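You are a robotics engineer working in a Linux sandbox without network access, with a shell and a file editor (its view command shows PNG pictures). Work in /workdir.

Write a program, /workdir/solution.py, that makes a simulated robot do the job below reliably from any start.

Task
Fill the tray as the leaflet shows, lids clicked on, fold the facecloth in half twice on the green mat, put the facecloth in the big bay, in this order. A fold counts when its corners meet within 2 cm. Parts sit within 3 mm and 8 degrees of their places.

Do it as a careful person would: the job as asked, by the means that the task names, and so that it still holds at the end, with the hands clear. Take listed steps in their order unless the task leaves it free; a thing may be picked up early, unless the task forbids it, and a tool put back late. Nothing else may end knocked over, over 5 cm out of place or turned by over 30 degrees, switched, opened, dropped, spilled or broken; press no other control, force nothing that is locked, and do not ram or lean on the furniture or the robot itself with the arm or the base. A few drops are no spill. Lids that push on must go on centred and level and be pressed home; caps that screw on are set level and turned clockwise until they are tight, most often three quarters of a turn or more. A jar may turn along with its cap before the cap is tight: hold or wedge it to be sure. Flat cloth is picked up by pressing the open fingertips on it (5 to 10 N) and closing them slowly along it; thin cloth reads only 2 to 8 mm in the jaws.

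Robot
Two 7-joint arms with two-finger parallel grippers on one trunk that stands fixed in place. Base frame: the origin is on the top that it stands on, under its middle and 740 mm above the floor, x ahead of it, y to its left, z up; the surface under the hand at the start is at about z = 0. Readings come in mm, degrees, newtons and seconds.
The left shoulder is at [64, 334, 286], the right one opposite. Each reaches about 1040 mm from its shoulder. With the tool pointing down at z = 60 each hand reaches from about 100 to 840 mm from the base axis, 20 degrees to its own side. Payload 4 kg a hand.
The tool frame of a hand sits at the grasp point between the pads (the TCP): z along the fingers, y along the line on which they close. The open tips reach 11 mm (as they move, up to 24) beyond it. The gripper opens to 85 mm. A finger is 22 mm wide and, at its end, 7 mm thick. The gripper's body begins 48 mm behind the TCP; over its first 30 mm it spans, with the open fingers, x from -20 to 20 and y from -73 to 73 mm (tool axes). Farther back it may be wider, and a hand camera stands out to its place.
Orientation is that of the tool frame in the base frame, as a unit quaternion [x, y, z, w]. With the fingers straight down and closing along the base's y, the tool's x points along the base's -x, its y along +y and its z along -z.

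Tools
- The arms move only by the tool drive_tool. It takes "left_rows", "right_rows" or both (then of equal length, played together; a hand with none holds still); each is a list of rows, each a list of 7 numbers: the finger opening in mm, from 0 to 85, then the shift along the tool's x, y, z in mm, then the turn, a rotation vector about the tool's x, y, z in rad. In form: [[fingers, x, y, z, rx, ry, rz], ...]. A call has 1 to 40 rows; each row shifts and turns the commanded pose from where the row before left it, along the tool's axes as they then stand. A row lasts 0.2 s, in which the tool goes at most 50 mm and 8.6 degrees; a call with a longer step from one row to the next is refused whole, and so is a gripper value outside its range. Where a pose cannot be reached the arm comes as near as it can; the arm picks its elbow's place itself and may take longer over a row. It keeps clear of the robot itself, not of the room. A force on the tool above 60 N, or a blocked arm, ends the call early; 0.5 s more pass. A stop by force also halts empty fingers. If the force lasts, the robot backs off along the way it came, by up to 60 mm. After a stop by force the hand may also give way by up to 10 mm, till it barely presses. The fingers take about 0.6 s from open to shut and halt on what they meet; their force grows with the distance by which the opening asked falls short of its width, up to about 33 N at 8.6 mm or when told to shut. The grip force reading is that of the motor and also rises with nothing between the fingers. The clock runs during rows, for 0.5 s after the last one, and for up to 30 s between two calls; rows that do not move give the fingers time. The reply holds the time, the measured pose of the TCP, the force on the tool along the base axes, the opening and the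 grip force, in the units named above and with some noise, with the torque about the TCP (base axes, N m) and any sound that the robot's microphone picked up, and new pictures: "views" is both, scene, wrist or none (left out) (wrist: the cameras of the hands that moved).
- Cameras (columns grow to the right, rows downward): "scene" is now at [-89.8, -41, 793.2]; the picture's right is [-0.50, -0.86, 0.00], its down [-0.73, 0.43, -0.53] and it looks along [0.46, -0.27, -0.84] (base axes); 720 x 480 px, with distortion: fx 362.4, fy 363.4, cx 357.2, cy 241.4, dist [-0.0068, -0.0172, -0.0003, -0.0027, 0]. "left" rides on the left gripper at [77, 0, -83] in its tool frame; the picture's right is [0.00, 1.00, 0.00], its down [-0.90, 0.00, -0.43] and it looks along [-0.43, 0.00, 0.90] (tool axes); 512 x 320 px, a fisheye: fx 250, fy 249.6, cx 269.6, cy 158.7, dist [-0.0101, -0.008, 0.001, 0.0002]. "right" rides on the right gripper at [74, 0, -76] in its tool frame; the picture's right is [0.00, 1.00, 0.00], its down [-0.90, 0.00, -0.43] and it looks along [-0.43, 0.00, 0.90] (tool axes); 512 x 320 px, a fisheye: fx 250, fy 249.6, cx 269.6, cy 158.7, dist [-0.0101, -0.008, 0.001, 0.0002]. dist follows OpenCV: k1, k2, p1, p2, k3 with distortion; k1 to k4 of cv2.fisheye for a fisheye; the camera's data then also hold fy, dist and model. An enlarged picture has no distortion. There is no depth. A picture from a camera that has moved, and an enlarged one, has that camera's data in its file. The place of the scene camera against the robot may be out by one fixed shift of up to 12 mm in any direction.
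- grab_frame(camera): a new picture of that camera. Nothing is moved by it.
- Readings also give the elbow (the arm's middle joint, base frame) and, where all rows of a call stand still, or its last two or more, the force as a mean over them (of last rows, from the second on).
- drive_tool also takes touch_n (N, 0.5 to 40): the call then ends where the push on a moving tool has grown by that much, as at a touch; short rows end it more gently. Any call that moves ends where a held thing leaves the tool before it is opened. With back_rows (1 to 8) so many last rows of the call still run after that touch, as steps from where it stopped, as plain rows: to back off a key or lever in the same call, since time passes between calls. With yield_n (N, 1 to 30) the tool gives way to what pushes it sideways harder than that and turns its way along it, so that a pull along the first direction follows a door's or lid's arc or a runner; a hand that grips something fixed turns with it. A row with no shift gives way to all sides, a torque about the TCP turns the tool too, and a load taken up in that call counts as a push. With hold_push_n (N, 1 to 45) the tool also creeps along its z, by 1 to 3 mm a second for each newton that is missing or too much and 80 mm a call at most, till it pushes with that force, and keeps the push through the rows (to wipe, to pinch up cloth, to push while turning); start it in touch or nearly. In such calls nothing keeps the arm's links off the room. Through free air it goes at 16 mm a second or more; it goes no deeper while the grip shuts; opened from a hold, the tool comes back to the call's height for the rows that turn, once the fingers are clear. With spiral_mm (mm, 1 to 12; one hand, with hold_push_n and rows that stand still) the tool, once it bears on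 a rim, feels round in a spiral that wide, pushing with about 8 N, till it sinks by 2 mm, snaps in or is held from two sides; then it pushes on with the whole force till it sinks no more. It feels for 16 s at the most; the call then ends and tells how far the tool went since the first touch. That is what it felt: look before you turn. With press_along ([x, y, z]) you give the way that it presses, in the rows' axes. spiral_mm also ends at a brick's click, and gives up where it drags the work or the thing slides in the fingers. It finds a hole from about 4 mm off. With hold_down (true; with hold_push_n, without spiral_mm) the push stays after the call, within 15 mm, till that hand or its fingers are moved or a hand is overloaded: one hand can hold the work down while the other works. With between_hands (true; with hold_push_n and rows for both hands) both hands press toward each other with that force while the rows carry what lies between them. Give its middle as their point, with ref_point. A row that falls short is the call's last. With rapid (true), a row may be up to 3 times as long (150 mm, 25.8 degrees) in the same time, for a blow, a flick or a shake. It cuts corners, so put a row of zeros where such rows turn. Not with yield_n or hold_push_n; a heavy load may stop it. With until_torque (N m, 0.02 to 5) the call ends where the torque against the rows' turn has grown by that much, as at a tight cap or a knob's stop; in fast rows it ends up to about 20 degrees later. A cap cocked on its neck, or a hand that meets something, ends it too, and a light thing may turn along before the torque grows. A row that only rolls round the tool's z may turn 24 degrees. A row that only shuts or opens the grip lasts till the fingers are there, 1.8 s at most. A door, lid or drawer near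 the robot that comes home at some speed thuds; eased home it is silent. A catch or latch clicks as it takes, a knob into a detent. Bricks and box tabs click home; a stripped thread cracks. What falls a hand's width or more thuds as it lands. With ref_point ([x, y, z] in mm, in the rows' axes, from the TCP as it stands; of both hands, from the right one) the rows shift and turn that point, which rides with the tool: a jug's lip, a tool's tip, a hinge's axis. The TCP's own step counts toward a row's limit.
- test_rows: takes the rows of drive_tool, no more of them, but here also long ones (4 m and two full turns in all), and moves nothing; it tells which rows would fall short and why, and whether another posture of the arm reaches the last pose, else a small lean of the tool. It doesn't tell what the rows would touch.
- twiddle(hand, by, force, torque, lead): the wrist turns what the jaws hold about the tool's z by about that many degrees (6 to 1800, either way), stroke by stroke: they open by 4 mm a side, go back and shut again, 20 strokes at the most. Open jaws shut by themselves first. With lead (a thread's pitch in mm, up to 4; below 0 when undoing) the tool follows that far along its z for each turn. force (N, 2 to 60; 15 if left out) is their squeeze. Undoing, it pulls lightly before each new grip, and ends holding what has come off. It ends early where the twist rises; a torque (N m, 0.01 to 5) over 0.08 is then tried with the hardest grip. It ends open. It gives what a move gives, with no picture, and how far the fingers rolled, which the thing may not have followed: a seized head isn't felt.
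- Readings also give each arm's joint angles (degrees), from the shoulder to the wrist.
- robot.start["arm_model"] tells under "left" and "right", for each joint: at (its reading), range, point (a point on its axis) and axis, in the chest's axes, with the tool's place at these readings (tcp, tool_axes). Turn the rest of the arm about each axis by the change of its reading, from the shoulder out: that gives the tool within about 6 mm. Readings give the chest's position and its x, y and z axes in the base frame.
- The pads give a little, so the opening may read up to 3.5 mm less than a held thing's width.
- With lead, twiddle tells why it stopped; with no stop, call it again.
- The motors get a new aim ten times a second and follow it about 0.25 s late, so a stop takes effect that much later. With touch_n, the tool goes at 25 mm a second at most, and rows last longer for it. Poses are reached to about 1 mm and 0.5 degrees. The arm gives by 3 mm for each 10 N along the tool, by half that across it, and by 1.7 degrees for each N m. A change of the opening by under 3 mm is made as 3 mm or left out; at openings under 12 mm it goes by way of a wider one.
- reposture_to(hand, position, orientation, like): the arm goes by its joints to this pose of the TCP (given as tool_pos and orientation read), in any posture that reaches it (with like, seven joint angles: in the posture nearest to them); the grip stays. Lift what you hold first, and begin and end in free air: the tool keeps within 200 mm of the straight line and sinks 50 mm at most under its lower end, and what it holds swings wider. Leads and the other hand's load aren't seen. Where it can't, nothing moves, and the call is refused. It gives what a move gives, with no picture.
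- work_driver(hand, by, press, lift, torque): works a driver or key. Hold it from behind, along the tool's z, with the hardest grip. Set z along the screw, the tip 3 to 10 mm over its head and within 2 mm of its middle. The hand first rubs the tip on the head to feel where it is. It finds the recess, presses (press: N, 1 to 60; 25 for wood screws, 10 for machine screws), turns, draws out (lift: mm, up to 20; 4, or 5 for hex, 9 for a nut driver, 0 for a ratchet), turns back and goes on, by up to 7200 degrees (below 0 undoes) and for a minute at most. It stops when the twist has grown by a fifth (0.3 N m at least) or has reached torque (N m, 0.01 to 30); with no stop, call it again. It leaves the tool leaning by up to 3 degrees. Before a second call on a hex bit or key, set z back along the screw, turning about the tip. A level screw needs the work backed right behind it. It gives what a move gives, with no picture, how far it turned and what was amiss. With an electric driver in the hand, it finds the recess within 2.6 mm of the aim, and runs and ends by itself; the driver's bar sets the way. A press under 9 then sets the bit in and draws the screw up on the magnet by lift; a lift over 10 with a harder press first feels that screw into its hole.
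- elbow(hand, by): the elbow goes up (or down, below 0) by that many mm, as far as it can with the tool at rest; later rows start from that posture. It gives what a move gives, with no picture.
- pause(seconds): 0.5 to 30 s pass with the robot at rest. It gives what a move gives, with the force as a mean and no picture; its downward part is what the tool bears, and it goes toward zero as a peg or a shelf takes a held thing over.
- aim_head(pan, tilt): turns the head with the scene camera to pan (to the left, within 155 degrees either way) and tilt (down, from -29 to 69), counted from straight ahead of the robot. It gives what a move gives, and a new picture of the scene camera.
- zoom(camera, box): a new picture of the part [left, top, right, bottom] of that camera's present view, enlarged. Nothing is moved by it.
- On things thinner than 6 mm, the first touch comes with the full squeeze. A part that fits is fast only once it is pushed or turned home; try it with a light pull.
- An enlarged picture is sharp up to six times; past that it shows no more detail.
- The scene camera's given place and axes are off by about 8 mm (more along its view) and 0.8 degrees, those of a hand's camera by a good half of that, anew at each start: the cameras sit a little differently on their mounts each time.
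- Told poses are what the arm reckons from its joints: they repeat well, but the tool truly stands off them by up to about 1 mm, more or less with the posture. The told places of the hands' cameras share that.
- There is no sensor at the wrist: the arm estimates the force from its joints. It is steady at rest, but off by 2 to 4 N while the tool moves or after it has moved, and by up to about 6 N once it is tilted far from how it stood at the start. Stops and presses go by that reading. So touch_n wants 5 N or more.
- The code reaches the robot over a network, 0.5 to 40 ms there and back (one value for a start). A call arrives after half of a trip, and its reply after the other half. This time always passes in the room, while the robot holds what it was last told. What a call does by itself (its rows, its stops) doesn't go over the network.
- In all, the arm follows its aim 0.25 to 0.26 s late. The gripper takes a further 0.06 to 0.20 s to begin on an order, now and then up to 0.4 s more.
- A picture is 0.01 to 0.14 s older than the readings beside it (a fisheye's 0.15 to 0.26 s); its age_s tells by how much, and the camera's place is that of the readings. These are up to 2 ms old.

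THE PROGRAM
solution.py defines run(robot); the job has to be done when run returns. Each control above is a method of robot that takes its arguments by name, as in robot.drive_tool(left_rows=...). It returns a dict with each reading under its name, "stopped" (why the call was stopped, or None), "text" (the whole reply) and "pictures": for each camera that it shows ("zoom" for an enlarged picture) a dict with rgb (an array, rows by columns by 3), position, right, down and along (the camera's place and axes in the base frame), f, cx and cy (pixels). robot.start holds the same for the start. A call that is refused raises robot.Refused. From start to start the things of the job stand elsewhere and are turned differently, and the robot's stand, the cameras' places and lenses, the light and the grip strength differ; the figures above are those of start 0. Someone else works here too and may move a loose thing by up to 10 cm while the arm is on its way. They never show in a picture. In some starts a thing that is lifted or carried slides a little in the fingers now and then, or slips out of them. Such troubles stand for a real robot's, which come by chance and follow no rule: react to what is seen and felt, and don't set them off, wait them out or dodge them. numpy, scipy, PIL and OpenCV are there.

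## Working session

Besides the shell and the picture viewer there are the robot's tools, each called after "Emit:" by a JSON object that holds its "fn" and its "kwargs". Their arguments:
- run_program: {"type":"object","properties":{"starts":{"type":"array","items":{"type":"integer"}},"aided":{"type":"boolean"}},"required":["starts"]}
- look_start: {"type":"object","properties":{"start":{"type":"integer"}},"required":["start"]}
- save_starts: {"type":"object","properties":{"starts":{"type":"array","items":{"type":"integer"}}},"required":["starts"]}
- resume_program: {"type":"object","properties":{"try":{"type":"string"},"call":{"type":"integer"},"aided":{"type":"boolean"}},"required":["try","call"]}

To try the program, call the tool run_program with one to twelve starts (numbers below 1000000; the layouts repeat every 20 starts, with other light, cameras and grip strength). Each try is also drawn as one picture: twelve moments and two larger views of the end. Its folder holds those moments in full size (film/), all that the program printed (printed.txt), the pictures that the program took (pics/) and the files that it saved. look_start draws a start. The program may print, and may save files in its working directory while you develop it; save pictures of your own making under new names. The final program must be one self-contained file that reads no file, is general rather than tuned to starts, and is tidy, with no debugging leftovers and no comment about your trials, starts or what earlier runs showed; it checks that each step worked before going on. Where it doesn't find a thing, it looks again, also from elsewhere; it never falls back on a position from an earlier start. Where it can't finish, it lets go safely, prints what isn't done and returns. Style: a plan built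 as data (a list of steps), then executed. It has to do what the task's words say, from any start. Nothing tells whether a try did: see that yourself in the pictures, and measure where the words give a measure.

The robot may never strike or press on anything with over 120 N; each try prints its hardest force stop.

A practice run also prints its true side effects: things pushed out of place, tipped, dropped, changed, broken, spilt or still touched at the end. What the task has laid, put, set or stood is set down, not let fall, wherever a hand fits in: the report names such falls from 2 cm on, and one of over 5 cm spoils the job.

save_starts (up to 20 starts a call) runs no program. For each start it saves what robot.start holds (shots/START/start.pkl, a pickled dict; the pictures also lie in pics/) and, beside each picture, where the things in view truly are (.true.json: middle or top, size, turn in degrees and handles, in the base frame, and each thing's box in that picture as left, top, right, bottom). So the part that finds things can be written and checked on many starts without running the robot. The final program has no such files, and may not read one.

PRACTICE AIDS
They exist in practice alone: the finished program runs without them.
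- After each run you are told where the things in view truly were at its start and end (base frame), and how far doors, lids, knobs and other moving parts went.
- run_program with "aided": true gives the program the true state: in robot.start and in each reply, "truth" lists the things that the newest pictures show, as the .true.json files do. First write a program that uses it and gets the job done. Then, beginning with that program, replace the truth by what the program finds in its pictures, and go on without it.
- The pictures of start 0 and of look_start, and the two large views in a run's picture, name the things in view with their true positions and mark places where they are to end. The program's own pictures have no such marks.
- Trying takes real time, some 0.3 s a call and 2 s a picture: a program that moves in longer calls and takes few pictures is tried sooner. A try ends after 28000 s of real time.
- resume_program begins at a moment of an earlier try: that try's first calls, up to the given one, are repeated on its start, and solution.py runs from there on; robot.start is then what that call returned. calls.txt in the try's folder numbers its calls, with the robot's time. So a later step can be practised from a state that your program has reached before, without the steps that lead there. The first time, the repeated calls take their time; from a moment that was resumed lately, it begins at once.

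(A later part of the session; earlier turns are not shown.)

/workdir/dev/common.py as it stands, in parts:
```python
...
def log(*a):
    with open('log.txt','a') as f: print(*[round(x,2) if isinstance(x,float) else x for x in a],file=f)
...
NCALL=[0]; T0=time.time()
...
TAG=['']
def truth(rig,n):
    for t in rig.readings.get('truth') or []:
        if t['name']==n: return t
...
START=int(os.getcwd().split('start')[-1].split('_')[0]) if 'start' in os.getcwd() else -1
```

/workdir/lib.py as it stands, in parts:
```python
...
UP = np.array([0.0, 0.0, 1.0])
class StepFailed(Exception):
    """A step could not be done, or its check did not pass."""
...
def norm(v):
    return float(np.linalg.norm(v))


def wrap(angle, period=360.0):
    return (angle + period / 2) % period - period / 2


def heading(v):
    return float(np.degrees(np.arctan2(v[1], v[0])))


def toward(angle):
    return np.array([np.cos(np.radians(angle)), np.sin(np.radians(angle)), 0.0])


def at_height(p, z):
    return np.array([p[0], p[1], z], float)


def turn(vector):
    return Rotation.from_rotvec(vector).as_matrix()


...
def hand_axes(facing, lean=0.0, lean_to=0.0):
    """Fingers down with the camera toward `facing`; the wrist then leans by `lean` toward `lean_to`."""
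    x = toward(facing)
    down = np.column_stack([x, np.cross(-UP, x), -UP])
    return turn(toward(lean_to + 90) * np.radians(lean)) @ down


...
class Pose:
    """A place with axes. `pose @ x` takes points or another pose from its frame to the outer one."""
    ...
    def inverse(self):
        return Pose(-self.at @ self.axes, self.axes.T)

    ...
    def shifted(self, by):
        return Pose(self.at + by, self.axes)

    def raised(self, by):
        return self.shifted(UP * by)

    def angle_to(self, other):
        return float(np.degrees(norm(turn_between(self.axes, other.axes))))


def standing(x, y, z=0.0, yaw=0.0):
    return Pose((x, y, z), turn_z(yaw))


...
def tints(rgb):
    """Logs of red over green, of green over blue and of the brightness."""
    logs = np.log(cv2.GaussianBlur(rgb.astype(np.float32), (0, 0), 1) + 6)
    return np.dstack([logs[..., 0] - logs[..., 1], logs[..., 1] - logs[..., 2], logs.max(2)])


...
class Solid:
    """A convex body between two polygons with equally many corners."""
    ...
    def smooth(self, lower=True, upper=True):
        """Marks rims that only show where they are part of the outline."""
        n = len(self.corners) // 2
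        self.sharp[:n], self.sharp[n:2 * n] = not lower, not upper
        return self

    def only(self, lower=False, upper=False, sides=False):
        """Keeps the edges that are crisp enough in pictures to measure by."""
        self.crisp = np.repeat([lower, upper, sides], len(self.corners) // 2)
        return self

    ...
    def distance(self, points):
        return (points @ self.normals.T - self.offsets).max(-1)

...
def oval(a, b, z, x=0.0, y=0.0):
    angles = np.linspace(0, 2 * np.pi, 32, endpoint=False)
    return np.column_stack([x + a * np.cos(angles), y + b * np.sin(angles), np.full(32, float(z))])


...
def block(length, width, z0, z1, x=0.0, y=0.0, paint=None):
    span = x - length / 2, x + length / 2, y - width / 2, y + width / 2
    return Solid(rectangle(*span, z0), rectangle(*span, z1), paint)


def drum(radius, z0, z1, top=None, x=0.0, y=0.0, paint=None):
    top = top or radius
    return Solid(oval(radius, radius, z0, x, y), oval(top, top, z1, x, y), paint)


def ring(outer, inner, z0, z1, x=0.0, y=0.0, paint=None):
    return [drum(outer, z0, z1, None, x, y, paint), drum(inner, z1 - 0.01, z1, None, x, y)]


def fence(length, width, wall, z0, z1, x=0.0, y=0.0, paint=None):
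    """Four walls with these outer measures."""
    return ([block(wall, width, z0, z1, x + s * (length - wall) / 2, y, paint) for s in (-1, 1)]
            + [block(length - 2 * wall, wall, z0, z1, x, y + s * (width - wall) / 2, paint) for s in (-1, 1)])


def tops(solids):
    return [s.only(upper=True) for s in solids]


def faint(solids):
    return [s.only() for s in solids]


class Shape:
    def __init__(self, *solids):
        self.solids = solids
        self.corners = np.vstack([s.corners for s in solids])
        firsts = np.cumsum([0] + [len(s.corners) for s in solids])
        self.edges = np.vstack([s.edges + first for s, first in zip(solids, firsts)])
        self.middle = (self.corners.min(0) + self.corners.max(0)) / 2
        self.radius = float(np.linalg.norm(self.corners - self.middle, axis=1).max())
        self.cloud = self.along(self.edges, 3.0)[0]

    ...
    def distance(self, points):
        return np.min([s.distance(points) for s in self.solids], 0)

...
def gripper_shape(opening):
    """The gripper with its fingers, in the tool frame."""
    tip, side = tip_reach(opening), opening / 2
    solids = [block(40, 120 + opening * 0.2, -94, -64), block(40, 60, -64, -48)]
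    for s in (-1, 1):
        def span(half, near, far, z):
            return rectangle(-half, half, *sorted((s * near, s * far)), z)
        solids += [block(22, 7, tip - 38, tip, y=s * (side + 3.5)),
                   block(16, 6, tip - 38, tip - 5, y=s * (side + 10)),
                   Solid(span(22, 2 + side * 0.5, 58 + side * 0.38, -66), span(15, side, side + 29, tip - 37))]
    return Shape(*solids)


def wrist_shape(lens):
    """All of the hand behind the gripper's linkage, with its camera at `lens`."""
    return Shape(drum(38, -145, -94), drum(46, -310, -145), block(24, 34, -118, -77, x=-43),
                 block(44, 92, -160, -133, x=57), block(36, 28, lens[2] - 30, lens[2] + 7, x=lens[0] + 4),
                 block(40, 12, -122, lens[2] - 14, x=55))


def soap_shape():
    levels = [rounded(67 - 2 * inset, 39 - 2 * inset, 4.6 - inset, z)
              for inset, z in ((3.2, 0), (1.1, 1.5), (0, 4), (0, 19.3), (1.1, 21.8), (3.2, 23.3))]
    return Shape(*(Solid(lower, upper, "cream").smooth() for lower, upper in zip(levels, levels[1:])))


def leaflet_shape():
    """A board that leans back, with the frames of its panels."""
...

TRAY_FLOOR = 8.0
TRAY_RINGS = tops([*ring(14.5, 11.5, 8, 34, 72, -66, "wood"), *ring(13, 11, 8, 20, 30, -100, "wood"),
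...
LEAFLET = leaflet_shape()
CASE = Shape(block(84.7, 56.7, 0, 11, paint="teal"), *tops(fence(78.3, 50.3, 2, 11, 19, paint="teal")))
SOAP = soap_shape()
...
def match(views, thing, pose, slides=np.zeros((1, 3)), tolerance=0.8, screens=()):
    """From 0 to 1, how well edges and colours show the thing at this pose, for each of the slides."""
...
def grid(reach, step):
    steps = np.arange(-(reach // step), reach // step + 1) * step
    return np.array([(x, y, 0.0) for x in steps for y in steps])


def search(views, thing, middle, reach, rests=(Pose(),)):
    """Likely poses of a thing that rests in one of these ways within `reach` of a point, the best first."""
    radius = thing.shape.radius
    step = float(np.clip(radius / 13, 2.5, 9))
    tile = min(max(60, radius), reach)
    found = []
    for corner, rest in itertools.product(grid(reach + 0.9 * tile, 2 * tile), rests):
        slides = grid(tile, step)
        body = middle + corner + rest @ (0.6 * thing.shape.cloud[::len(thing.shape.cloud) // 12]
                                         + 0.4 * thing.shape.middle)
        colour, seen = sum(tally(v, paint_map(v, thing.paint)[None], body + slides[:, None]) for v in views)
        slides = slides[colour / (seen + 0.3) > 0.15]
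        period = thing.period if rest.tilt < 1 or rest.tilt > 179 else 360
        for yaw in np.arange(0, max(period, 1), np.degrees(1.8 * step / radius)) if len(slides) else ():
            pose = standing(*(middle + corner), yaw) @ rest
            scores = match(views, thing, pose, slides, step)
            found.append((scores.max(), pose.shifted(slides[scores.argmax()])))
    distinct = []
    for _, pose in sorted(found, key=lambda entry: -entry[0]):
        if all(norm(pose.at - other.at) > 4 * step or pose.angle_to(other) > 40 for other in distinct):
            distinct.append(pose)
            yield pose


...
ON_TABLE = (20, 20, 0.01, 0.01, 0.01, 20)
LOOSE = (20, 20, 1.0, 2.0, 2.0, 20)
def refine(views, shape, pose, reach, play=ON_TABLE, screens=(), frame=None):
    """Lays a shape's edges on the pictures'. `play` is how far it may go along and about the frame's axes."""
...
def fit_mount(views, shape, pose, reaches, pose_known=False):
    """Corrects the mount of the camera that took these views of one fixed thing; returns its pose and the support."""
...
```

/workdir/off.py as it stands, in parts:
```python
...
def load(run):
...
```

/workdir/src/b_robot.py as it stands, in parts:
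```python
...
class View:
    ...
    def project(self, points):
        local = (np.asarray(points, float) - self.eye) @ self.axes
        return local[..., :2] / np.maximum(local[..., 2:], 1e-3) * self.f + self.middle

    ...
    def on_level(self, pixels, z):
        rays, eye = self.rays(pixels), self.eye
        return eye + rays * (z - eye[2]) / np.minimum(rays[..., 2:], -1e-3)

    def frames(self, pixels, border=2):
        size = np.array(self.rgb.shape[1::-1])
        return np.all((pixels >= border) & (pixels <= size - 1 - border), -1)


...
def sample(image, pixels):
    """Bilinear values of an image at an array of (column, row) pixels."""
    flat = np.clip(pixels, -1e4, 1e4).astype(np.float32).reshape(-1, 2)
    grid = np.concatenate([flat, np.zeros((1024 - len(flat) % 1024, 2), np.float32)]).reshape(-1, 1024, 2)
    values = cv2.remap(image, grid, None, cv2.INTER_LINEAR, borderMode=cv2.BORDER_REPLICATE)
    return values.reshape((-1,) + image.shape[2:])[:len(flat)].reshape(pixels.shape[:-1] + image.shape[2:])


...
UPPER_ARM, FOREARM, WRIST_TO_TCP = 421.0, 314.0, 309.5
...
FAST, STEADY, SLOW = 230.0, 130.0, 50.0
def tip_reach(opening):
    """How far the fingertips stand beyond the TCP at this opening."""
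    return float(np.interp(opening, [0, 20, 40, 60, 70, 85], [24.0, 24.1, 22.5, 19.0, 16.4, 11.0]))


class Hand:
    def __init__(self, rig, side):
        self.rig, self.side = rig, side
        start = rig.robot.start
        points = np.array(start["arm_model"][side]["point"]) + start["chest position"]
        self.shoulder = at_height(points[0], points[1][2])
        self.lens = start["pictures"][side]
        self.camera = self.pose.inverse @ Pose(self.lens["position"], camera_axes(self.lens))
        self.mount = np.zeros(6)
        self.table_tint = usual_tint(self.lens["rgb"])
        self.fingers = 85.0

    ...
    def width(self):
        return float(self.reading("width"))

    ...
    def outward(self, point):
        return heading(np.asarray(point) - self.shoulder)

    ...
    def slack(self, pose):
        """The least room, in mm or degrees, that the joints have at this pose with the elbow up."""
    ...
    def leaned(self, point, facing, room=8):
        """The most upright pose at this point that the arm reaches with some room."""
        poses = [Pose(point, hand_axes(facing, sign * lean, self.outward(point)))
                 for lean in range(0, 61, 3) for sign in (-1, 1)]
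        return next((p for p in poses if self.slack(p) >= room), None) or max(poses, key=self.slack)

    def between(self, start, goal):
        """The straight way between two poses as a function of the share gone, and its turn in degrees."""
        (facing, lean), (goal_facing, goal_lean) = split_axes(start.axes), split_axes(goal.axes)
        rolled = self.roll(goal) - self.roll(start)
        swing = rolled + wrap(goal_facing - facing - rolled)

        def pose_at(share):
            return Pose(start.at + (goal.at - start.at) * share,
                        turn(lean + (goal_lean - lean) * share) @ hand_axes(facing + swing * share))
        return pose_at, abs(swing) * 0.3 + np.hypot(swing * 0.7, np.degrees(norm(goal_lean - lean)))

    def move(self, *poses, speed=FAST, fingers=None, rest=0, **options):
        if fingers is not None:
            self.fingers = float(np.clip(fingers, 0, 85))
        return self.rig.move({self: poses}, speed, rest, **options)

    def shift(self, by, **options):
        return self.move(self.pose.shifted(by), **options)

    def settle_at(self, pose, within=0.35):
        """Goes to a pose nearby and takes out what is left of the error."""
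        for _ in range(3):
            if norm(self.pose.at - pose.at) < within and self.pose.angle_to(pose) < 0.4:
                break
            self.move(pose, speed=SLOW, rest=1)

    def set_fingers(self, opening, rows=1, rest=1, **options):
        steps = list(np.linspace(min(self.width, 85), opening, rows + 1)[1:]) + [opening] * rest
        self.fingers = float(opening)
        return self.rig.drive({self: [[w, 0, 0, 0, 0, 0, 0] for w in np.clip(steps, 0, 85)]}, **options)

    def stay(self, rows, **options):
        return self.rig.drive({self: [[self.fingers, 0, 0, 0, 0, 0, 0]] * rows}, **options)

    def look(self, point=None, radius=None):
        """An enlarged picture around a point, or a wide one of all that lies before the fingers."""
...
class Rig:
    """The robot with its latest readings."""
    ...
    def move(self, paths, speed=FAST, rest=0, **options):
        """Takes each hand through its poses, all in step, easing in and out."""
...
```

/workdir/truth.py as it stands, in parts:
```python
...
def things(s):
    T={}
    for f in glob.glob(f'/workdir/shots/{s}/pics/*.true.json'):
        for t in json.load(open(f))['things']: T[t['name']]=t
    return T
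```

View /workdir/v/m.png

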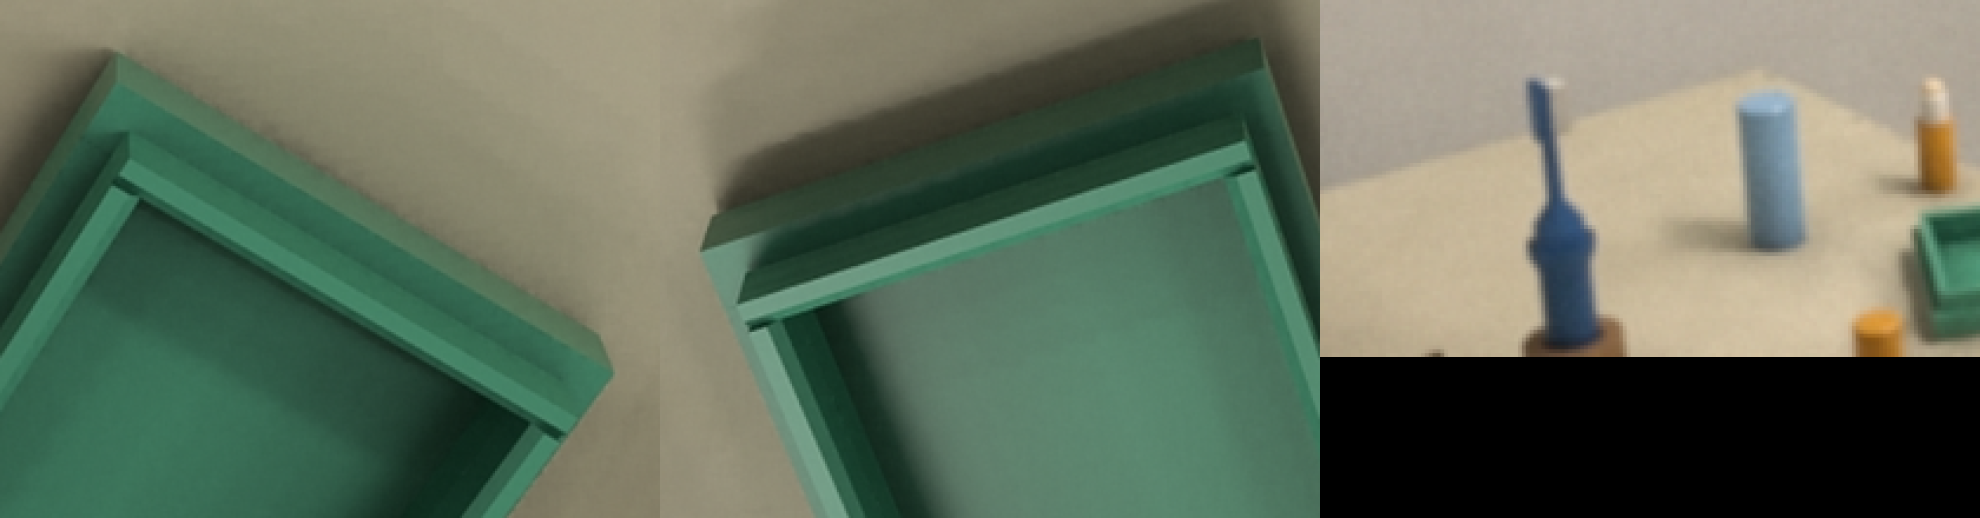

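```bash
cd /workdir && python3 - <<'E'
s=open('src/c_shapes.py').read()
s=s.replace('''def faint(solids):
    return [s.only() for s in solids]
''','''def inner_tops(solids):
    for s in tops(solids):
        s.crisp &= s.normals[s.faces[:, 0]] @ s.corners.mean(0) < -1
    return solids
''')
s=s.replace('''CASE = Shape(block(84.7, 56.7, 0, 11, paint="teal"), *tops(fence(78.3, 50.3, 2, 11, 19, paint="teal")))''','''CASE = Shape(block(84.7, 56.7, 0, 10, paint="teal"), *tops(fence(78.3, 50.3, 2, 10, 19, paint="teal")),
             *inner_tops(fence(74.3, 46.3, 1.2, 10, 17.8, paint="teal")))''')
s=s.replace("block(16, 6, tip - 38, tip - 5, y=s * (side + 10)),","Solid(span(14, side, side + 27, tip - 38), span(8, side + 6, side + 13, tip - 5)),")
s=s.replace('''        self.middle = (self.corners.min(0) + self.corners.max(0)) / 2
''','''        self.size = np.ptp(self.corners, axis=0)
        self.middle = self.corners.min(0) + self.size / 2
''')
a=s.index("TRAY_FLOOR = 8.0")
s=s[:a]+'''def gap_between(first, first_pose, second, second_pose, limit=25.0):
    """The room between two shapes, counted up to `limit`; below 0 where they overlap."""
    if norm(first_pose @ first.middle - second_pose @ second.middle) < first.radius + second.radius + limit:
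        for shape, other, place in ((first, second, first_pose.inverse @ second_pose),
                                    (second, first, second_pose.inverse @ first_pose)):
            points = place @ other.cloud
            near = points[np.all(np.abs(points - shape.middle) < shape.size / 2 + max(limit, 0), 1)]
            limit = float(shape.distance(near).min(initial=limit))
    return limit


# ---------------------------------------------------------------- the things of the job

@dataclass(frozen=True, eq=False)
class Grip:
    """Fingertips at `tips` in the thing's frame, closing along the heading `across` on this width."""
    tips: tuple
    across: float
    width: float

    def pose(self, pitch=0.0, flipped=False):
        facing = self.across + (90 if flipped else -90)
        axes = hand_axes(facing, pitch, facing)
        tips = np.array(self.tips) + UP * 8 * abs(np.sin(np.radians(pitch)))
        return Pose(tips - axes[:, 2] * tip_reach(self.width), axes)


@dataclass(frozen=True, eq=False)
class Thing:
    """`period` is the turn in degrees after which it looks the same; 0 for what is round."""
    name: str
    paint: str
    period: int
    shape: Shape
    grips: tuple = ()

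    def alike(self, pose):
        """All the poses that cannot be told from this one."""
        return [pose @ standing(0, 0, 0, yaw) for yaw in range(0, 360, self.period or 15)]


RINGS = tops([*ring(14.5, 11.5, 8, 34, 72, -66, "wood"), *ring(13, 11, 8, 20, 30, -100, "wood"),
              *ring(18, 15.6, 8, 22, 72, -132, "wood")])
TRAY = Thing("tray", "wood", 360, Shape(*RINGS, block(210, 330, 0, 8, paint="wood").only(), *tops([
    *fence(210, 330, 6, 8, 28, paint="wood"), block(198, 6, 8, 28, y=-36, paint="wood"),
    block(94, 66, 8, 15, -48, -120, "wood"), block(100, 14, 8, 20, -44, -57, "wood")])))
MAT = Thing("green mat", "mat", 180, Shape(block(380, 360, -0.1, 0, paint="mat").only(upper=True)))
LEAFLET = Thing("wash set leaflet", "paper", 360, leaflet_shape())
HOLDER = Thing("brush holder", "brown", 360, Shape(
    block(43.6, 169.4, 0, 8, paint="brown"), block(18, 101, 8, 19, y=28, paint="brown").only(upper=True),
    drum(17, 8, 30, y=-62, paint="brown").only(upper=True, sides=True)))
CASE = Thing("soap case", "teal", 180, Shape(
    block(84.7, 56.7, 0, 10, paint="teal"), *tops(fence(78.3, 50.3, 2, 10, 19, paint="teal")),
    *inner_tops(fence(74.3, 46.3, 1.2, 10, 17.8, paint="teal"))),
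    (Grip((0, 23.5, 11.5), 90, 3.2), Grip((37.5, 0, 11.5), 0, 3.2)))
SOAP = Thing("soap bar", "cream", 180, soap_shape(), (Grip((0, 0, 11), 90, 39), Grip((0, 0, 11), 0, 67)))
LID = Thing("soap case lid", "teal", 180, Shape(block(84.6, 56.6, 0, 21.8, paint="teal")),
            (Grip((0, 0, 11), 90, 56.6),))
COMB = Thing("pocket comb", "horn", 180, Shape(block(89.5, 3.6, 0, 34, paint="horn")), (Grip((0, 0, 17), 90, 3.6),))
BRUSH = Thing("toothbrush", "blue", 360, Shape(
    drum(9, 0, 57, paint="blue").smooth(False), drum(11.4, 57, 60, paint="blue"),
    drum(10.3, 60, 64, paint="blue").smooth(), drum(10.3, 64, 77, 2.7, paint="blue").smooth(),
    drum(2.7, 77, 97, paint="blue").smooth(), block(9, 3.8, 97, 119, y=1.4, paint="blue"),
    block(8.3, 6, 99.6, 117, y=-3.5, paint="white")), (Grip((0, 0, 90), 0, 9),))
BRUSH_CAP = Thing("toothbrush cap", "sky", 0, Shape(drum(11.95, 0, 63.7, paint="sky")), (Grip((0, 0, 36), 0, 24),))
TUBE = Thing("toothpaste tube", "red", 180, Shape(drum(12.7, 0, 20, paint="red"), *(
    Solid(*(oval(13 + (z - 20) * 0.092, 13 - (z - 20) * 0.176, z) for z in span), paint).smooth(True, span[1] < 90)
    for span, paint in (((20, 34), "white"), ((34, 47), "red"), ((47, 90), "white")))), (Grip((0, 0, 55), 90, 14),))
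BALM = Thing("balm stick", "orange", 0, Shape(
    drum(8.45, 0, 33.3, paint="orange"), drum(6.4, 33.3, 46, paint="white"), drum(5.2, 46, 49.3),
    drum(5.2, 49.3, 52, 3)), (Grip((0, 0, 18), 0, 17),))
BALM_CAP = Thing("balm cap", "orange", 0, Shape(drum(8.9, 0, 21.4, paint="orange")), (Grip((0, 0, 5), 0, 18),))
'''
open('src/c_shapes.py','w').write(s)
s=open('src/d_fit.py').read()
s=s.replace('''        body = middle + corner + rest @ (0.6 * thing.shape.cloud[::len(thing.shape.cloud) // 12]
                                         + 0.4 * thing.shape.middle)
''','''        body = middle + corner + rest @ marks
''').replace('''    found = []
    for corner, rest''','''    marks = np.array([s.corners.mean(0) for s in thing.shape.solids if s.paint == thing.paint]) * [0.3, 0.3, 1]
    found = []
    for corner, rest''')
open('src/d_fit.py','w').write(s)
s=open('src/b_robot.py').read()
s=s.replace('''        self.mount = np.zeros(6)
''','''        self.wrist = wrist_shape(self.camera.at)
        self.mount = np.zeros(6)
''').replace('''    def between(self, start, goal):''','''    def drawn_in(self, pose):
        """This pose, drawn toward the shoulder as far as the arm's length asks."""
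        span = pose @ [0, 0, -WRIST_TO_TCP] - self.shoulder
        excess = norm(span[:2]) - np.sqrt(max((UPPER_ARM + FOREARM - 11) ** 2 - span[2] ** 2, 0))
        return pose.shifted(-toward(heading(span)) * max(excess, 0))

    def between(self, start, goal):''')
open('src/b_robot.py','w').write(s)
E
cat > src/e_bench.py <<'E'


# ---------------------------------------------------------------- what stands where

LOOKOUT_HEIGHT = 300.0
SEEN = 0.45


class Bench:
    """The robot's knowledge of the table: the pose at which each thing was last seen."""

    def __init__(self, rig):
        self.rig = rig
        self.poses = {}

    def others(self, *without):
        return [(thing.shape, pose) for thing, pose in self.poses.items() if thing not in without]

    def gap(self, shape, pose, without=(), limit=25.0):
        for other in self.others(*without):
            limit = gap_between(shape, pose, *other, limit)
        return limit

    def hand_gap(self, hand, pose, opening, without=(), limit=25.0):
        gripper = gripper_shape(round(opening))
        for shape, spare in ((gripper, 0), (hand.wrist, 2)):
            limit = min(limit + spare, (pose @ shape.corners)[:, 2].min())
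            limit = self.gap(shape, pose, without, limit) - spare
        return limit

    def way_is_clear(self, hand, stops, load, margin=14.0):
        """Whether the hand and its load keep the margin; less is asked near the way's two ends."""
        opening = max(hand.fingers, hand.width)

        def gap_at(pose):
            gap = self.hand_gap(hand, pose, opening, limit=margin)
            return self.gap(load[0].shape, pose @ load[1], limit=gap) if load else gap

        ends = [(end, gap_at(end) - 1) for end in (stops[0], stops[-1])]
        for start, goal in itertools.pairwise(stops):
            way, angle = hand.between(start, goal)
            for pose in map(way, np.linspace(0, 1, int(norm(goal.at - start.at) / 12 + angle / 8) + 2)):
                asked = min(margin, *(gap + 0.5 * (norm((pose.at - end.at)[:2]) + pose.angle_to(end))
                                      for end, gap in ends))
                if gap_at(pose) < asked:
                    return False
        return True

    def travel(self, hand, goal, load=None, speed=FAST, rest=2):
        """Takes the hand to a pose over whatever stands between; `load` is a held thing with its pose in the hand."""
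        start = hand.pose
        lowest = min(start.at[2], goal.at[2])
        for height in (None, *np.arange(lowest + 20, max(lowest + 21, 380), 20)):
            via = [] if height is None else [hand.drawn_in(end.raised(height - end.at[2]))
                                             for end in (start, goal) if end.at[2] < height]
            if self.way_is_clear(hand, [start, *via, goal], load):
                break
        return hand.move(*via, goal, speed=speed, rest=rest)

    def look_from(self, hand, point, facing=None):
        self.travel(hand, hand.leaned(point, hand.outward(point) if facing is None else facing))
        return hand.look()

    def spot(self, views, thing, middle, reach, rests=(Pose(),)):
        """Searches the views for a thing and notes its pose; tells whether it was there."""
        tolerance = max(1.0, thing.shape.radius / 60)
        likely = (pose for pose in search(views, thing, at_height(middle, 0), reach, rests)
                  if thing is MAT or self.gap(thing.shape, pose.raised(2), [thing], 0) > -3)
        poses = [refine(views, thing.shape, pose, 4 * tolerance) for pose in itertools.islice(likely, 5)]
        scores = [match(views, thing, pose, tolerance=tolerance, screens=self.others(thing))[0] for pose in poses]
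        log('spot', thing.name, [(p.at[:2], round(p.yaw), round(float(s), 2)) for p, s in zip(poses, scores)][:3])
        if max(scores, default=0) < SEEN:
            return False
        self.poses[thing] = poses[np.argmax(scores)]
        return True


def balance_colours(view, points):
    """Sets the camera's table tint from points of which most lie on the bare table."""
    pixels = view.project(points)
    values = sample(tints(view.rgb), pixels[view.frames(pixels)])
    for radius in (0.15, 0.08, 0.05):
        near = values[np.linalg.norm((values - view.table_tint) * [1, 1, 0.12], axis=1) < radius]
        if len(near) > 20:
            view.table_tint[:] = np.median(near, 0)
    view.memo.clear()


def find_tray(bench):
    """Finds the tray, and corrects the right camera's mount on its seats."""
    hand = bench.rig.right
    first = hand.outward(hand.pose.at)
    for swing in (0, 30, -30, 60, 90):
        view = bench.look_from(hand, at_height(hand.shoulder + toward(first + swing) * 430, LOOKOUT_HEIGHT + 30))
        if bench.spot([view], TRAY, view.on_level(view.middle, 0), 250):
            middle = bench.poses[TRAY].at
            view = bench.look_from(hand, middle + toward(hand.outward(middle)) * 50 + UP * (LOOKOUT_HEIGHT + 30))
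            balance_colours(view, middle + grid(260, 12))
            if bench.spot([view], TRAY, middle, 150):
                break
    else:
        raise StepFailed("the tray was not found")
    for _ in range(3):
        seats, views = bench.poses[TRAY] @ [0, -100, 15], []
        for roll, height in ((0, 170), (100, 160), (95, 110), (0, 100), (-95, 110)):
            hand.move(Pose(seats + UP * height, hand_axes(hand.outward(seats) + roll)), rest=2)
            views.append(hand.look(seats, 115))
        pose, _ = fit_mount(views, Shape(*RINGS), bench.poses[TRAY], (18, 8, 3))
        bench.poses[TRAY], support = fit_mount(views, TRAY.shape, pose, (2, 1, 1))
        log('mount', hand.mount, support, bench.poses[TRAY].at, bench.poses[TRAY].yaw, hand.table_tint * 100)
        if support > 0.5:
            return
        hand.mount[:] = 0
    raise StepFailed("the tray's seats could not be measured")


def find_leaflet(bench):
    """Finds the leaflet, so that the hands keep clear of it."""
    hand, tray = bench.rig.right, bench.poses[TRAY]
    views = []
    for gaze in (115, 70, 150, 35):
        away = tray.yaw + gaze + 180
        facing = hand.outward(tray.at) + np.clip(wrap(away - hand.outward(tray.at)), -120, 120)
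        bench.travel(hand, Pose(tray @ [0, -40, LOOKOUT_HEIGHT], hand_axes(facing, 35, away)))
        views.append(hand.look())
        if len(views) > 1 and bench.spot(views, LEAFLET, tray @ [0, 330, 0], 130 * len(views)):
            return
    raise StepFailed("the leaflet was not found")


def survey(bench, facing_change=0):
    hand, tray = bench.rig.right, bench.poses[TRAY]
    lookouts = [tray @ [x, y, LOOKOUT_HEIGHT] for x, y in ((150, 110), (330, 110), (330, -110), (150, -130))]
    return [bench.look_from(hand, point, hand.outward(point) + facing_change) for point in lookouts]


def note_holder(bench, views):
    """The holder's ring is at the end where the toothbrush stands."""
    ways = [bench.poses[HOLDER] @ standing(0, 0, 0, yaw) for yaw in (0, 180)]
    pose = max(ways, key=lambda way: match(views, BRUSH, way @ standing(0, -62, 8), grid(6, 2), 2).max())
    pose = refine(views, HOLDER.shape, pose, 5)
    bench.poses.update({HOLDER: pose, BRUSH: pose @ standing(0, -62, 8), COMB: pose @ standing(0, 27, 8, 90)})


def find_parts(bench):
    middle = bench.poses[TRAY] @ [250, 20, 0]
    for facing_change in (0, 70, -70):
        views = survey(bench, facing_change)
        missing = [thing for thing in (HOLDER, CASE, LID, BRUSH_CAP, TUBE, BALM, BALM_CAP, SOAP)
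                   if thing not in bench.poses and not bench.spot(views, thing, middle, 270 + abs(facing_change))]
        if HOLDER in bench.poses and BRUSH not in bench.poses:
            note_holder(bench, views)
        if not missing:
            return
    raise StepFailed("not found: " + ", ".join(thing.name for thing in missing))
E
cat > src/f_parts.py <<'E'


# ---------------------------------------------------------------- putting parts in their places

@dataclass(frozen=True)
class Seat:
    """Where a part belongs on another thing, how far it slides in, and whether it clicks home."""
    part: Thing
    base: Thing
    place: Pose
    depth: float
    clicks: bool = False
    fall: float = 0.0


def opened(grip, spare):
    return min(85.0, max(13.0, grip.width + 2 * spare))


def strain(bench, hand, tool, opening, part, room):
    """How awkward a pose of the hand is; infinite where it is out of reach or hits something."""
    if hand.slack(tool.raised(15)) < 5:
        return np.inf
    gap = room
    for height in (0, 25, 50):
        gap = bench.hand_gap(hand, tool.raised(height), opening, [part], gap)
        if gap < 0.4:
            return np.inf
    return 40 * (1 - gap / room) ** 2 + max(abs(hand.roll(tool)) - 60, 0) * 0.05


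def release_height(bench, hand, tool, opening, seat):
    """How far above its place the part must be let go for the fingers to have room."""
    return next((h for h in np.arange(0, seat.fall, 0.5)
                 if bench.hand_gap(hand, tool.raised(h), opening, [seat.part], 2) > 1.3), seat.fall)


def plan_putting(bench, hand, seat, grip, held):
    """The strain and the hand's pose for seating a part that it holds in this way."""
    tools = [goal @ held.inverse for goal in seat.part.alike(bench.poses[seat.base] @ seat.place)]
    tools = [tool.raised(release_height(bench, hand, tool, opened(grip, 2.5), seat)) for tool in tools]
    return min(((strain(bench, hand, tool, opened(grip, 2.5), seat.part, 6), tool) for tool in tools),
               key=lambda option: option[0])


def plan_taking(bench, hand, part, grip, grasp):
    """The strain and the hand's pose for taking a part; at full stretch the hand may lean sideways."""
    options = []
    for pose in part.alike(bench.poses[part]):
        tips = pose @ grasp @ Pose((0, 0, tip_reach(grip.width) - 6))
        for lean in (0, 3, -3, 6, -6, 9, -9, 12, -12) if part.period else (0,):
            tool = tips @ Pose(axes=turn([np.radians(lean), 0, 0])) @ tips.inverse @ pose @ grasp
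            if hand.slack(tool.raised(15)) >= 5:
                options.append((strain(bench, hand, tool, opened(grip, 6), part, 10) + 3 * abs(lean)
                                + 0.03 * abs(hand.roll(tool) - hand.roll(hand.pose)), tool))
                break
    return min(options, key=lambda option: option[0], default=(np.inf, None))


def plan_grasp(bench, hand, seat):
    """The grip, its pose on the part and the hand's pose that suit both taking and seating best."""
    best, choice = np.inf, None
    for pitch in sorted(range(-36, 37, 4), key=abs):
        for (rank, grip), flipped in itertools.product(enumerate(seat.part.grips), {False, bool(seat.part.period)}):
            grasp, cost = grip.pose(pitch, flipped), abs(pitch) + 6 * rank
            if cost < best:
                cost += plan_putting(bench, hand, seat, grip, grasp.inverse)[0]
            if cost < best:
                taking, tool = plan_taking(bench, hand, seat.part, grip, grasp)
                if cost + taking < best:
                    best, choice = cost + taking, (grip, grasp, tool)
    if choice is None:
        raise StepFailed(f"the {seat.part.name} cannot be gripped where it is")
    log('  grasp', best, choice[0].tips, 'lean', 180 - choice[2].tilt, 'roll', hand.roll(choice[2]))
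    return choice


def measure(bench, views, thing, reach, play=ON_TABLE):
    """Refines a thing's noted pose in close views; tells whether it is still there."""
    pose, screens = bench.poses[thing], bench.others(thing)
    starts = [pose @ standing(0, 0, 0, yaw) for yaw in ((0, -4, 4) if thing.period and reach > 3 else (0,))]
    poses = [refine(views, thing.shape, start, reach, play, screens, Pose(pose.at)) for start in starts]
    scores = [match(views[-1:], thing, found, screens=screens)[0] for found in poses]
    log('  measure', thing.name, max(scores), off(poses[np.argmax(scores)], pose), terr(bench.rig, thing, poses[np.argmax(scores)]))
    if max(scores) < SEEN:
        return False
    bench.poses[thing] = poses[np.argmax(scores)]
    return True


def close_look(hand, thing, pose, spare=12):
    return hand.look(pose @ thing.shape.middle, thing.shape.radius + spare)


def pose_in_hand(hand, part, held):
    """Measures how the part sits in the fingers, starting from how it sat before."""
    view = close_look(hand, part, hand.pose @ held, 20)
    pads = view.tool @ Pose((0, 0, tip_reach(hand.width) - 6))
    expected = view.tool @ held
    slides = grid(16, 2)[:, [0, 2, 1]] @ pads.axes.T
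    swung = [pads @ Pose(axes=turn([0, np.radians(a), 0])) @ pads.inverse @ expected for a in range(-30, 31, 3)]
    scores = np.array([match([view], part, pose, slides, 1.5) for pose in swung])
    which, slide = np.unravel_index(scores.argmax(), scores.shape)
    poses = [refine([view], part.shape, expected, 2, (0.8, 0.5, 0.6, 0.7, 1.0, 1.0), frame=pads),
             refine([view], part.shape, swung[which].shifted(slides[slide]), 2, (8, 0.5, 8, 0.7, 8, 1), frame=pads)]
    kept, slid = (match([view], part, pose, tolerance=0.5)[0] for pose in poses)
    log('  in hand', hand.width, kept, slid, off(pads.inverse @ poses[0], pads.inverse @ expected), off(pads.inverse @ poses[1], pads.inverse @ expected), terr(hand.rig, part, poses[int(slid > kept + 0.03)]))
    return view.tool.inverse @ poses[int(slid > kept + 0.03)] if max(kept, slid) > 0.4 else None


def holds(hand, grip):
    return hand.width > max(0.6, grip.width * 0.4 - 1)


def take(bench, hand, seat):
    """Grips the part; returns the grip and the part's pose in the hand, or None if it was not where expected."""
    part = seat.part
    play = LOOSE if part in (BRUSH, COMB) else ON_TABLE
    grip, grasp, tool = plan_grasp(bench, hand, seat)
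    hand.fingers = opened(grip, 25)
    above = (bench.poses[part] @ part.shape.corners)[:, 2].max() + 24 - tool.at[2]
    bench.travel(hand, hand.drawn_in(tool.raised(above + 45)))
    views = [close_look(hand, part, bench.poses[part])]
    if not measure(bench, views, part, 6, play):
        return None
    grip, grasp, tool = plan_grasp(bench, hand, seat)
    hand.fingers = opened(grip, 6)
    bench.travel(hand, hand.drawn_in(tool.raised(above + 8)), speed=STEADY, rest=1)
    views.append(close_look(hand, part, bench.poses[part]))
    before = bench.poses[part]
    if not measure(bench, views, part, 1.5, play):
        return None
    tool = tool.shifted(bench.poses[part] @ (before.inverse @ tool.at) - tool.at)
    if hand.move(tool, speed=SLOW, touch_n=8)["stopped"] and norm(hand.pose.at - tool.at) > 3:
        hand.shift(UP * (above + 20))
        return None
    hand.settle_at(tool, 0.5)
    hand.set_fingers(max(0.0, grip.width - 12), rows=4, rest=2)
    if not holds(hand, grip):
        hand.set_fingers(opened(grip, 6))
        hand.shift(UP * (above + 20))
        return None
    del bench.poses[part]
    return grip, grasp.inverse


def insert(bench, hand, seat, grip, held):
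    """Carries the held part to its seat and slides it in; tells whether it was let go there."""
    part = seat.part
    hand.move(hand.drawn_in(hand.pose.raised(30)), speed=STEADY)
    _, tool = plan_putting(bench, hand, seat, grip, held)
    bench.travel(hand, tool.raised(seat.depth + 12), (part, held), STEADY)
    if not holds(hand, grip):
        return False
    held = pose_in_hand(hand, part, held)
    if held is None:
        return False
    tool = min((goal @ held.inverse for goal in part.alike(bench.poses[seat.base] @ seat.place)), key=tool.angle_to)
    fall = release_height(bench, hand, tool, opened(grip, 2.5), seat)
    hand.settle_at(tool.raised(seat.depth + 5), 0.3)
    reply = hand.move(tool.raised(fall or -3), speed=SLOW, touch_n=7)
    log('  down', bool(reply["stopped"]), fall, hand.pose.at - tool.at, hand.force)
    if seat.clicks:
        reply = hand.stay(10, hold_push_n=28, press_along=(-UP @ hand.pose.axes).tolist())
        log('  press', hand.pose.at - tool.at, hand.force)
    hand.set_fingers(opened(grip, 2.5), rows=2)
    hand.shift(UP * (part.shape.size[2] - grip.tips[2] + 15), speed=STEADY)
    bench.poses[part] = tool @ held
    return True


def put_in_place(bench, seat):
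    hand = bench.rig.right
    log(seat.part.name, NCALL[0], bench.rig.readings['t'])
    taken = take(bench, hand, seat)
    if not taken or not insert(bench, hand, seat, *taken):
        log('  FAILED', terr(bench.rig, seat.part, Pose()))
        return
    hand.shift(UP * 50, fingers=60, rest=2)
    measure(bench, [close_look(hand, seat.part, bench.poses[seat.part])], seat.part, 3, LOOSE)


SEATS = [
    Seat(CASE, TRAY, standing(-48, -120, 8), 7),
    Seat(SOAP, CASE, standing(0, 0, 4), 15, fall=9),
    Seat(LID, CASE, standing(0, 0, 10), 17, clicks=True),
    Seat(COMB, TRAY, standing(-44, -57, 8), 12),
    Seat(BRUSH, TRAY, standing(72, -66, 8), 26),
    Seat(BRUSH_CAP, BRUSH, standing(0, 0, 60), 59, clicks=True),
    Seat(TUBE, TRAY, standing(72, -132, 8), 14),
    Seat(BALM, TRAY, standing(30, -100, 8), 12),
    Seat(BALM_CAP, BALM, standing(0, 0, 33), 19, clicks=True),
]
E
cat >> dev/common.py <<'E'
def off(a,b): return 'd%s r%s'%(a.at-b.at,np.degrees(Rotation.from_matrix(a.axes@b.axes.T).as_rotvec()))
def terr(rig,thing,pose):
    t=truth(rig,thing.name)
    if not t: return 'TRUE ?'
    return 'TRUE%s yaw %.0f tilt %s/%.0f'%(pose@thing.shape.middle-t['centre'],wrap(pose.yaw-t['yaw'],thing.period or 1e-3),t['tilt'],pose.tilt)
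def save(bench,tag):
    r=bench.rig
    with open('state.pkl','ab') as f: pickle.dump(dict(tag=tag,t=r.readings['t'],poses={k.name:(p.at,p.axes) for k,p in bench.poses.items()},hands=[(h.mount,h.table_tint,h.fingers) for h in (r.left,r.right)]),f)
E
cat > dev/e6.py <<'E'
def run(robot):
    bench=Bench(Rig(robot)); h=bench.rig.right
    try:
        for f in (find_tray,find_leaflet,find_parts):
            TAG[0]=f.__name__; f(bench); log(f.__name__,bench.rig.readings['t'],time.time()-T0)
        save(bench,'found')
        if START==2:
            T=bench.poses[TRAY]; h.fingers=13
            for z in (26,24,22,19,15,10):
                bench.travel(h,Pose(T@[0,5,z+24],hand_axes(T.yaw)))
                h.shift(T.axes@[0,-35,0],speed=10,touch_n=6); log('probe',28-z,(T.inverse@h.pose.at)[1]+33-h.width/2,h.force,h.width)
                h.shift(T.axes@[0,10,0])
        for s in SEATS:
            TAG[0]=s.part.name
            try: put_in_place(bench,s)
            except Exception: log(traceback.format_exc())
            save(bench,s.part.name)
    except Exception: log(traceback.format_exc())
    log('END',bench.rig.readings['t'],time.time()-T0)
E
python3 build.py dev/e6.py
cat > t8.py <<'E'
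from off import *
from truth import things
class R:
    start=pickle.load(open('shots/2/start.pkl','rb'))
import lib
for s in map(int,sys.argv[1:]):
    b=Bench(Rig(R)); T=things(s); print('start',s)
    for th in (TRAY,LEAFLET,HOLDER,*[x.part for x in SEATS]):
        t=T.get(th.name) or (th is TRAY and things(2)['tray'])
        if t: b.poses[th]=standing(*t['centre'][:2],t['foot_top_z'][0],t['yaw'])
    for seat in SEATS:
        t=time.time(); print(seat.part.name.ljust(16),end='')
        try: g,gr,tool=plan_grasp(b,b.rig.right,seat); c,p=plan_putting(b,b.rig.right,seat,g,gr.inverse); print('      put',round(c,1),round(b.rig.right.roll(p)),round(time.time()-t,1))
        except StepFailed as e: print(e)
        b.poses[seat.part]=b.poses[seat.base]@seat.place
E
python3 t8.py 2
```

```text
start 2
soap case         grasp 6.138580783203036 (0, 23.5, 11.5) lean 0.0 roll -100.76181991530754
      put 2.7 -7 0.0
soap bar          grasp 62.25436642411412 (0, 0, 11) lean 8.999999999999972 roll -95.9156780764338
      put 23.9 88 2.3
soap case lid     grasp 30.92477887177097 (0, 0, 11) lean 0.0 roll -119.5682998214582
      put 16.8 -2 0.1
pocket comb       grasp 32.113003888941996 (0, 0, 17) lean 1.478779324770585e-06 roll 73.22141268945194
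      put 18.2 -14 0.2
toothbrush        grasp 5.374333244545288 (0, 0, 90) lean 0.0 roll -98.730244468783
      put 1.9 -99 0.0
toothbrush cap    grasp 2.8232441899386087 (0, 0, 36) lean 0.0 roll -68.295045807641
      put 0.0 -24 0.2
toothpaste tube   grasp 25.29277521644 (0, 0, 55) lean 0.0 roll -3.6073647526351067
      put 20.9 0 0.1
balm stick        grasp 11.922536048952962 (0, 0, 18) lean 8.000000000000057 roll -21.978143813908986
      put 0.1 -5 0.4
balm cap          grasp 11.15780266815794 (0, 0, 5) lean 0.0 roll -66.93541416305273
      put 1.3 -5 0.9
```

Emit:
{"fn": "run_program", "kwargs": {"starts": [2,6,11], "aided": true}}

```text
start 2: the program ran to its end; ended at 6 s after 2 calls; force stops 0; side effects: none; picture: runs/010_start2/film.png
truly, at the start (base frame, mm): soap case middle [435.0, -702.0, 10.0], turned -146.0 degrees; soap bar middle [595.0, -874.0, 12.0], turned -51.0 degrees; pocket comb middle [631.0, -599.0, 25.0], turned 48.0 degrees; toothbrush middle [572.0, -666.0, 68.0], turned -42.0 degrees; toothpaste tube middle [609.0, -502.0, 45.0], turned -21.0 degrees; balm stick middle [707.0, -724.0, 26.0], turned 53.0 degrees; soap case lid middle [552.0, -564.0, 11.0], turned -145.0 degrees; toothbrush cap middle [698.0, -651.0, 32.0], turned 70.0 degrees; balm cap middle [490.0, -610.0, 11.0], turned 170.0 degrees; facecloth middle [112.0, -214.0, 21.0], its own corners [[109.0, -142.0, 18.0], [152.0, -211.0, 2.0], [170.0, -147.0, 3.0], [-18.0, -282.0, 5.0]], 24% lying open; green mat top [173.0, -251.0, 0.0], turned -45.0 degrees; big bay top [444.0, -440.0, 8.0], turned -45.0 degrees; tray middle [400.0, -484.0, 17.0], turned -45.0 degrees; wash set leaflet middle [668.0, -296.0, 133.0], turned -46.0 degrees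; brush holder middle [613.0, -619.0, 15.0], turned -42.0 degrees
truly, at the end (base frame, mm): soap case middle [435.0, -702.0, 10.0], turned -146.0 degrees; soap bar middle [595.0, -874.0, 12.0], turned -51.0 degrees; pocket comb middle [631.0, -599.0, 25.0], turned 48.0 degrees; toothbrush middle [572.0, -666.0, 68.0], turned -42.0 degrees; toothpaste tube middle [609.0, -502.0, 45.0], turned -21.0 degrees; balm stick middle [707.0, -724.0, 26.0], turned 53.0 degrees; soap case lid middle [552.0, -564.0, 11.0], turned -145.0 degrees; toothbrush cap middle [698.0, -651.0, 32.0], turned 70.0 degrees; balm cap middle [490.0, -610.0, 11.0], turned 170.0 degrees; facecloth middle [112.0, -214.0, 21.0], its own corners [[109.0, -142.0, 18.0], [152.0, -211.0, 2.0], [170.0, -147.0, 3.0], [-18.0, -282.0, 5.0]], 24% lying open; green mat top [173.0, -251.0, 0.0], turned -45.0 degrees; big bay top [444.0, -440.0, 8.0], turned -45.0 degrees; tray middle [400.0, -484.0, 17.0], turned -45.0 degrees; wash set leaflet middle [668.0, -296.0, 133.0], turned -46.0 degrees; brush holder middle [613.0, -619.0, 15.0], turned -42.0 degrees

start 6: the program ran to its end; ended at 6 s after 2 calls; force stops 0; side effects: none; picture: runs/010_start6/film.png
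truly, at the start (base frame, mm): soap case middle [432.0, -705.0, 10.0], turned 43.0 degrees; soap bar middle [514.0, -621.0, 12.0], turned 45.0 degrees; pocket comb middle [684.0, -565.0, 25.0], turned 35.0 degrees; toothbrush middle [612.0, -617.0, 68.0], turned -55.0 degrees; toothpaste tube middle [746.0, -622.0, 45.0], turned -48.0 degrees; balm stick middle [464.0, -788.0, 26.0], turned 148.0 degrees; soap case lid middle [577.0, -521.0, 11.0], turned 41.0 degrees; toothbrush cap middle [633.0, -446.0, 32.0], turned 127.0 degrees; balm cap middle [669.0, -691.0, 11.0], turned -32.0 degrees; facecloth middle [105.0, -163.0, 22.0], its own corners [[136.0, -96.0, 27.0], [138.0, -186.0, 2.0], [181.0, -133.0, 3.0], [-34.0, -153.0, 3.0]], 24% lying open; green mat top [173.0, -251.0, 0.0], turned -45.0 degrees; big bay top [444.0, -440.0, 8.0], turned -45.0 degrees; tray middle [400.0, -484.0, 17.0], turned -45.0 degrees; brush holder middle [662.0, -581.0, 15.0], turned -55.0 degrees; wash set leaflet middle [667.0, -278.0, 133.0], turned -50.0 degrees
truly, at the end (base frame, mm): soap case middle [432.0, -705.0, 10.0], turned 43.0 degrees; soap bar middle [514.0, -621.0, 12.0], turned 45.0 degrees; pocket comb middle [684.0, -565.0, 25.0], turned 35.0 degrees; toothbrush middle [612.0, -617.0, 68.0], turned -55.0 degrees; toothpaste tube middle [746.0, -622.0, 45.0], turned -48.0 degrees; balm stick middle [464.0, -788.0, 26.0], turned 148.0 degrees; soap case lid middle [577.0, -521.0, 11.0], turned 41.0 degrees; toothbrush cap middle [633.0, -446.0, 32.0], turned 127.0 degrees; balm cap middle [669.0, -691.0, 11.0], turned -32.0 degrees; facecloth middle [105.0, -163.0, 22.0], its own corners [[136.0, -96.0, 27.0], [138.0, -186.0, 2.0], [181.0, -133.0, 3.0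], [-34.0, -153.0, 3.0]], 24% lying open; green mat top [173.0, -251.0, 0.0], turned -45.0 degrees; big bay top [444.0, -440.0, 8.0], turned -45.0 degrees; tray middle [400.0, -484.0, 17.0], turned -45.0 degrees; wash set leaflet middle [667.0, -278.0, 133.0], turned -50.0 degrees; brush holder middle [662.0, -581.0, 15.0], turned -55.0 degrees

start 11: the program ran to its end; ended at 6 s after 2 calls; force stops 0; side effects: none; picture: runs/010_start11/film.png
truly, at the start (base frame, mm): soap case middle [518.0, -607.0, 10.0], turned -163.0 degrees; soap bar middle [666.0, -720.0, 12.0], turned -54.0 degrees; pocket comb middle [629.0, -612.0, 25.0], turned 46.0 degrees; toothbrush middle [567.0, -675.0, 68.0], turned -44.0 degrees; toothpaste tube middle [471.0, -791.0, 45.0], turned -8.0 degrees; balm stick middle [498.0, -713.0, 26.0], turned -139.0 degrees; soap case lid middle [609.0, -508.0, 11.0], turned -146.0 degrees; toothbrush cap middle [741.0, -641.0, 32.0], turned -166.0 degrees; balm cap middle [453.0, -672.0, 11.0], turned -173.0 degrees; facecloth middle [113.0, -166.0, 22.0], its own corners [[132.0, -98.0, 21.0], [151.0, -174.0, 2.0], [193.0, -145.0, 10.0], [-26.0, -192.0, 3.0]], 23% lying open; green mat top [173.0, -251.0, 0.0], turned -45.0 degrees; big bay top [444.0, -440.0, 8.0], turned -45.0 degrees; wash set leaflet middle [605.0, -188.0, 133.0], turned -62.0 degrees; tray middle [400.0, -484.0, 17.0], turned -45.0 degrees; brush holder middle [610.0, -631.0, 15.0], turned -44.0 degrees
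truly, at the end (base frame, mm): soap case middle [518.0, -607.0, 10.0], turned -163.0 degrees; soap bar middle [666.0, -720.0, 12.0], turned -54.0 degrees; pocket comb middle [629.0, -612.0, 25.0], turned 46.0 degrees; toothbrush middle [567.0, -675.0, 68.0], turned -44.0 degrees; toothpaste tube middle [471.0, -791.0, 45.0], turned -8.0 degrees; balm stick middle [498.0, -713.0, 26.0], turned -139.0 degrees; soap case lid middle [609.0, -508.0, 11.0], turned -146.0 degrees; toothbrush cap middle [741.0, -641.0, 32.0], turned -166.0 degrees; balm cap middle [453.0, -672.0, 11.0], turned -173.0 degrees; facecloth middle [113.0, -166.0, 22.0], its own corners [[132.0, -98.0, 21.0], [151.0, -174.0, 2.0], [193.0, -145.0, 10.0], [-26.0, -192.0, 3.0]], 23% lying open; green mat top [173.0, -251.0, 0.0], turned -45.0 degrees; big bay top [444.0, -440.0, 8.0], turned -45.0 degrees; wash set leaflet middle [605.0, -188.0, 133.0], turned -62.0 degrees; tray middle [400.0, -484.0, 17.0], turned -45.0 degrees; brush holder middle [610.0, -631.0, 15.0], turned -44.0 degrees
```

```bash
cd /workdir
cut -c1-200 runs/010_start2/log.txt
```

```text
Traceback (most recent call last):
  File "solution.py", line 1262, in run
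    TAG[0]=f.__name__; f(bench); log(f.__name__,bench.rig.readings['t'],time.time()-T0)
                       ~^^^^^^^
  File "solution.py", line 960, in find_tray
    view = bench.look_from(hand, at_height(hand.shoulder + toward(first + swing) * 430, LOOKOUT_HEIGHT + 30))
  File "solution.py", line 928, in look_from
    return hand.look()
           ~~~~~~~~~^^
  File "solution.py", line 1237, in _dlook
    pickle.dump(dict(n=v.n,side=self.side,f=v.f,middle=v.middle,told_eye=v.told_eye,told_axes=v.told_axes,mount=v.mount.copy(),table_tint=v.table_tint.copy(),tool=(v.tool.at,v.tool.axes),opening=v.ope
                                                                                                                                          ^^^^^^^^^^^^
AttributeError: 'View' object has no attribute 'table_tint'

END 5.6 7.11
```

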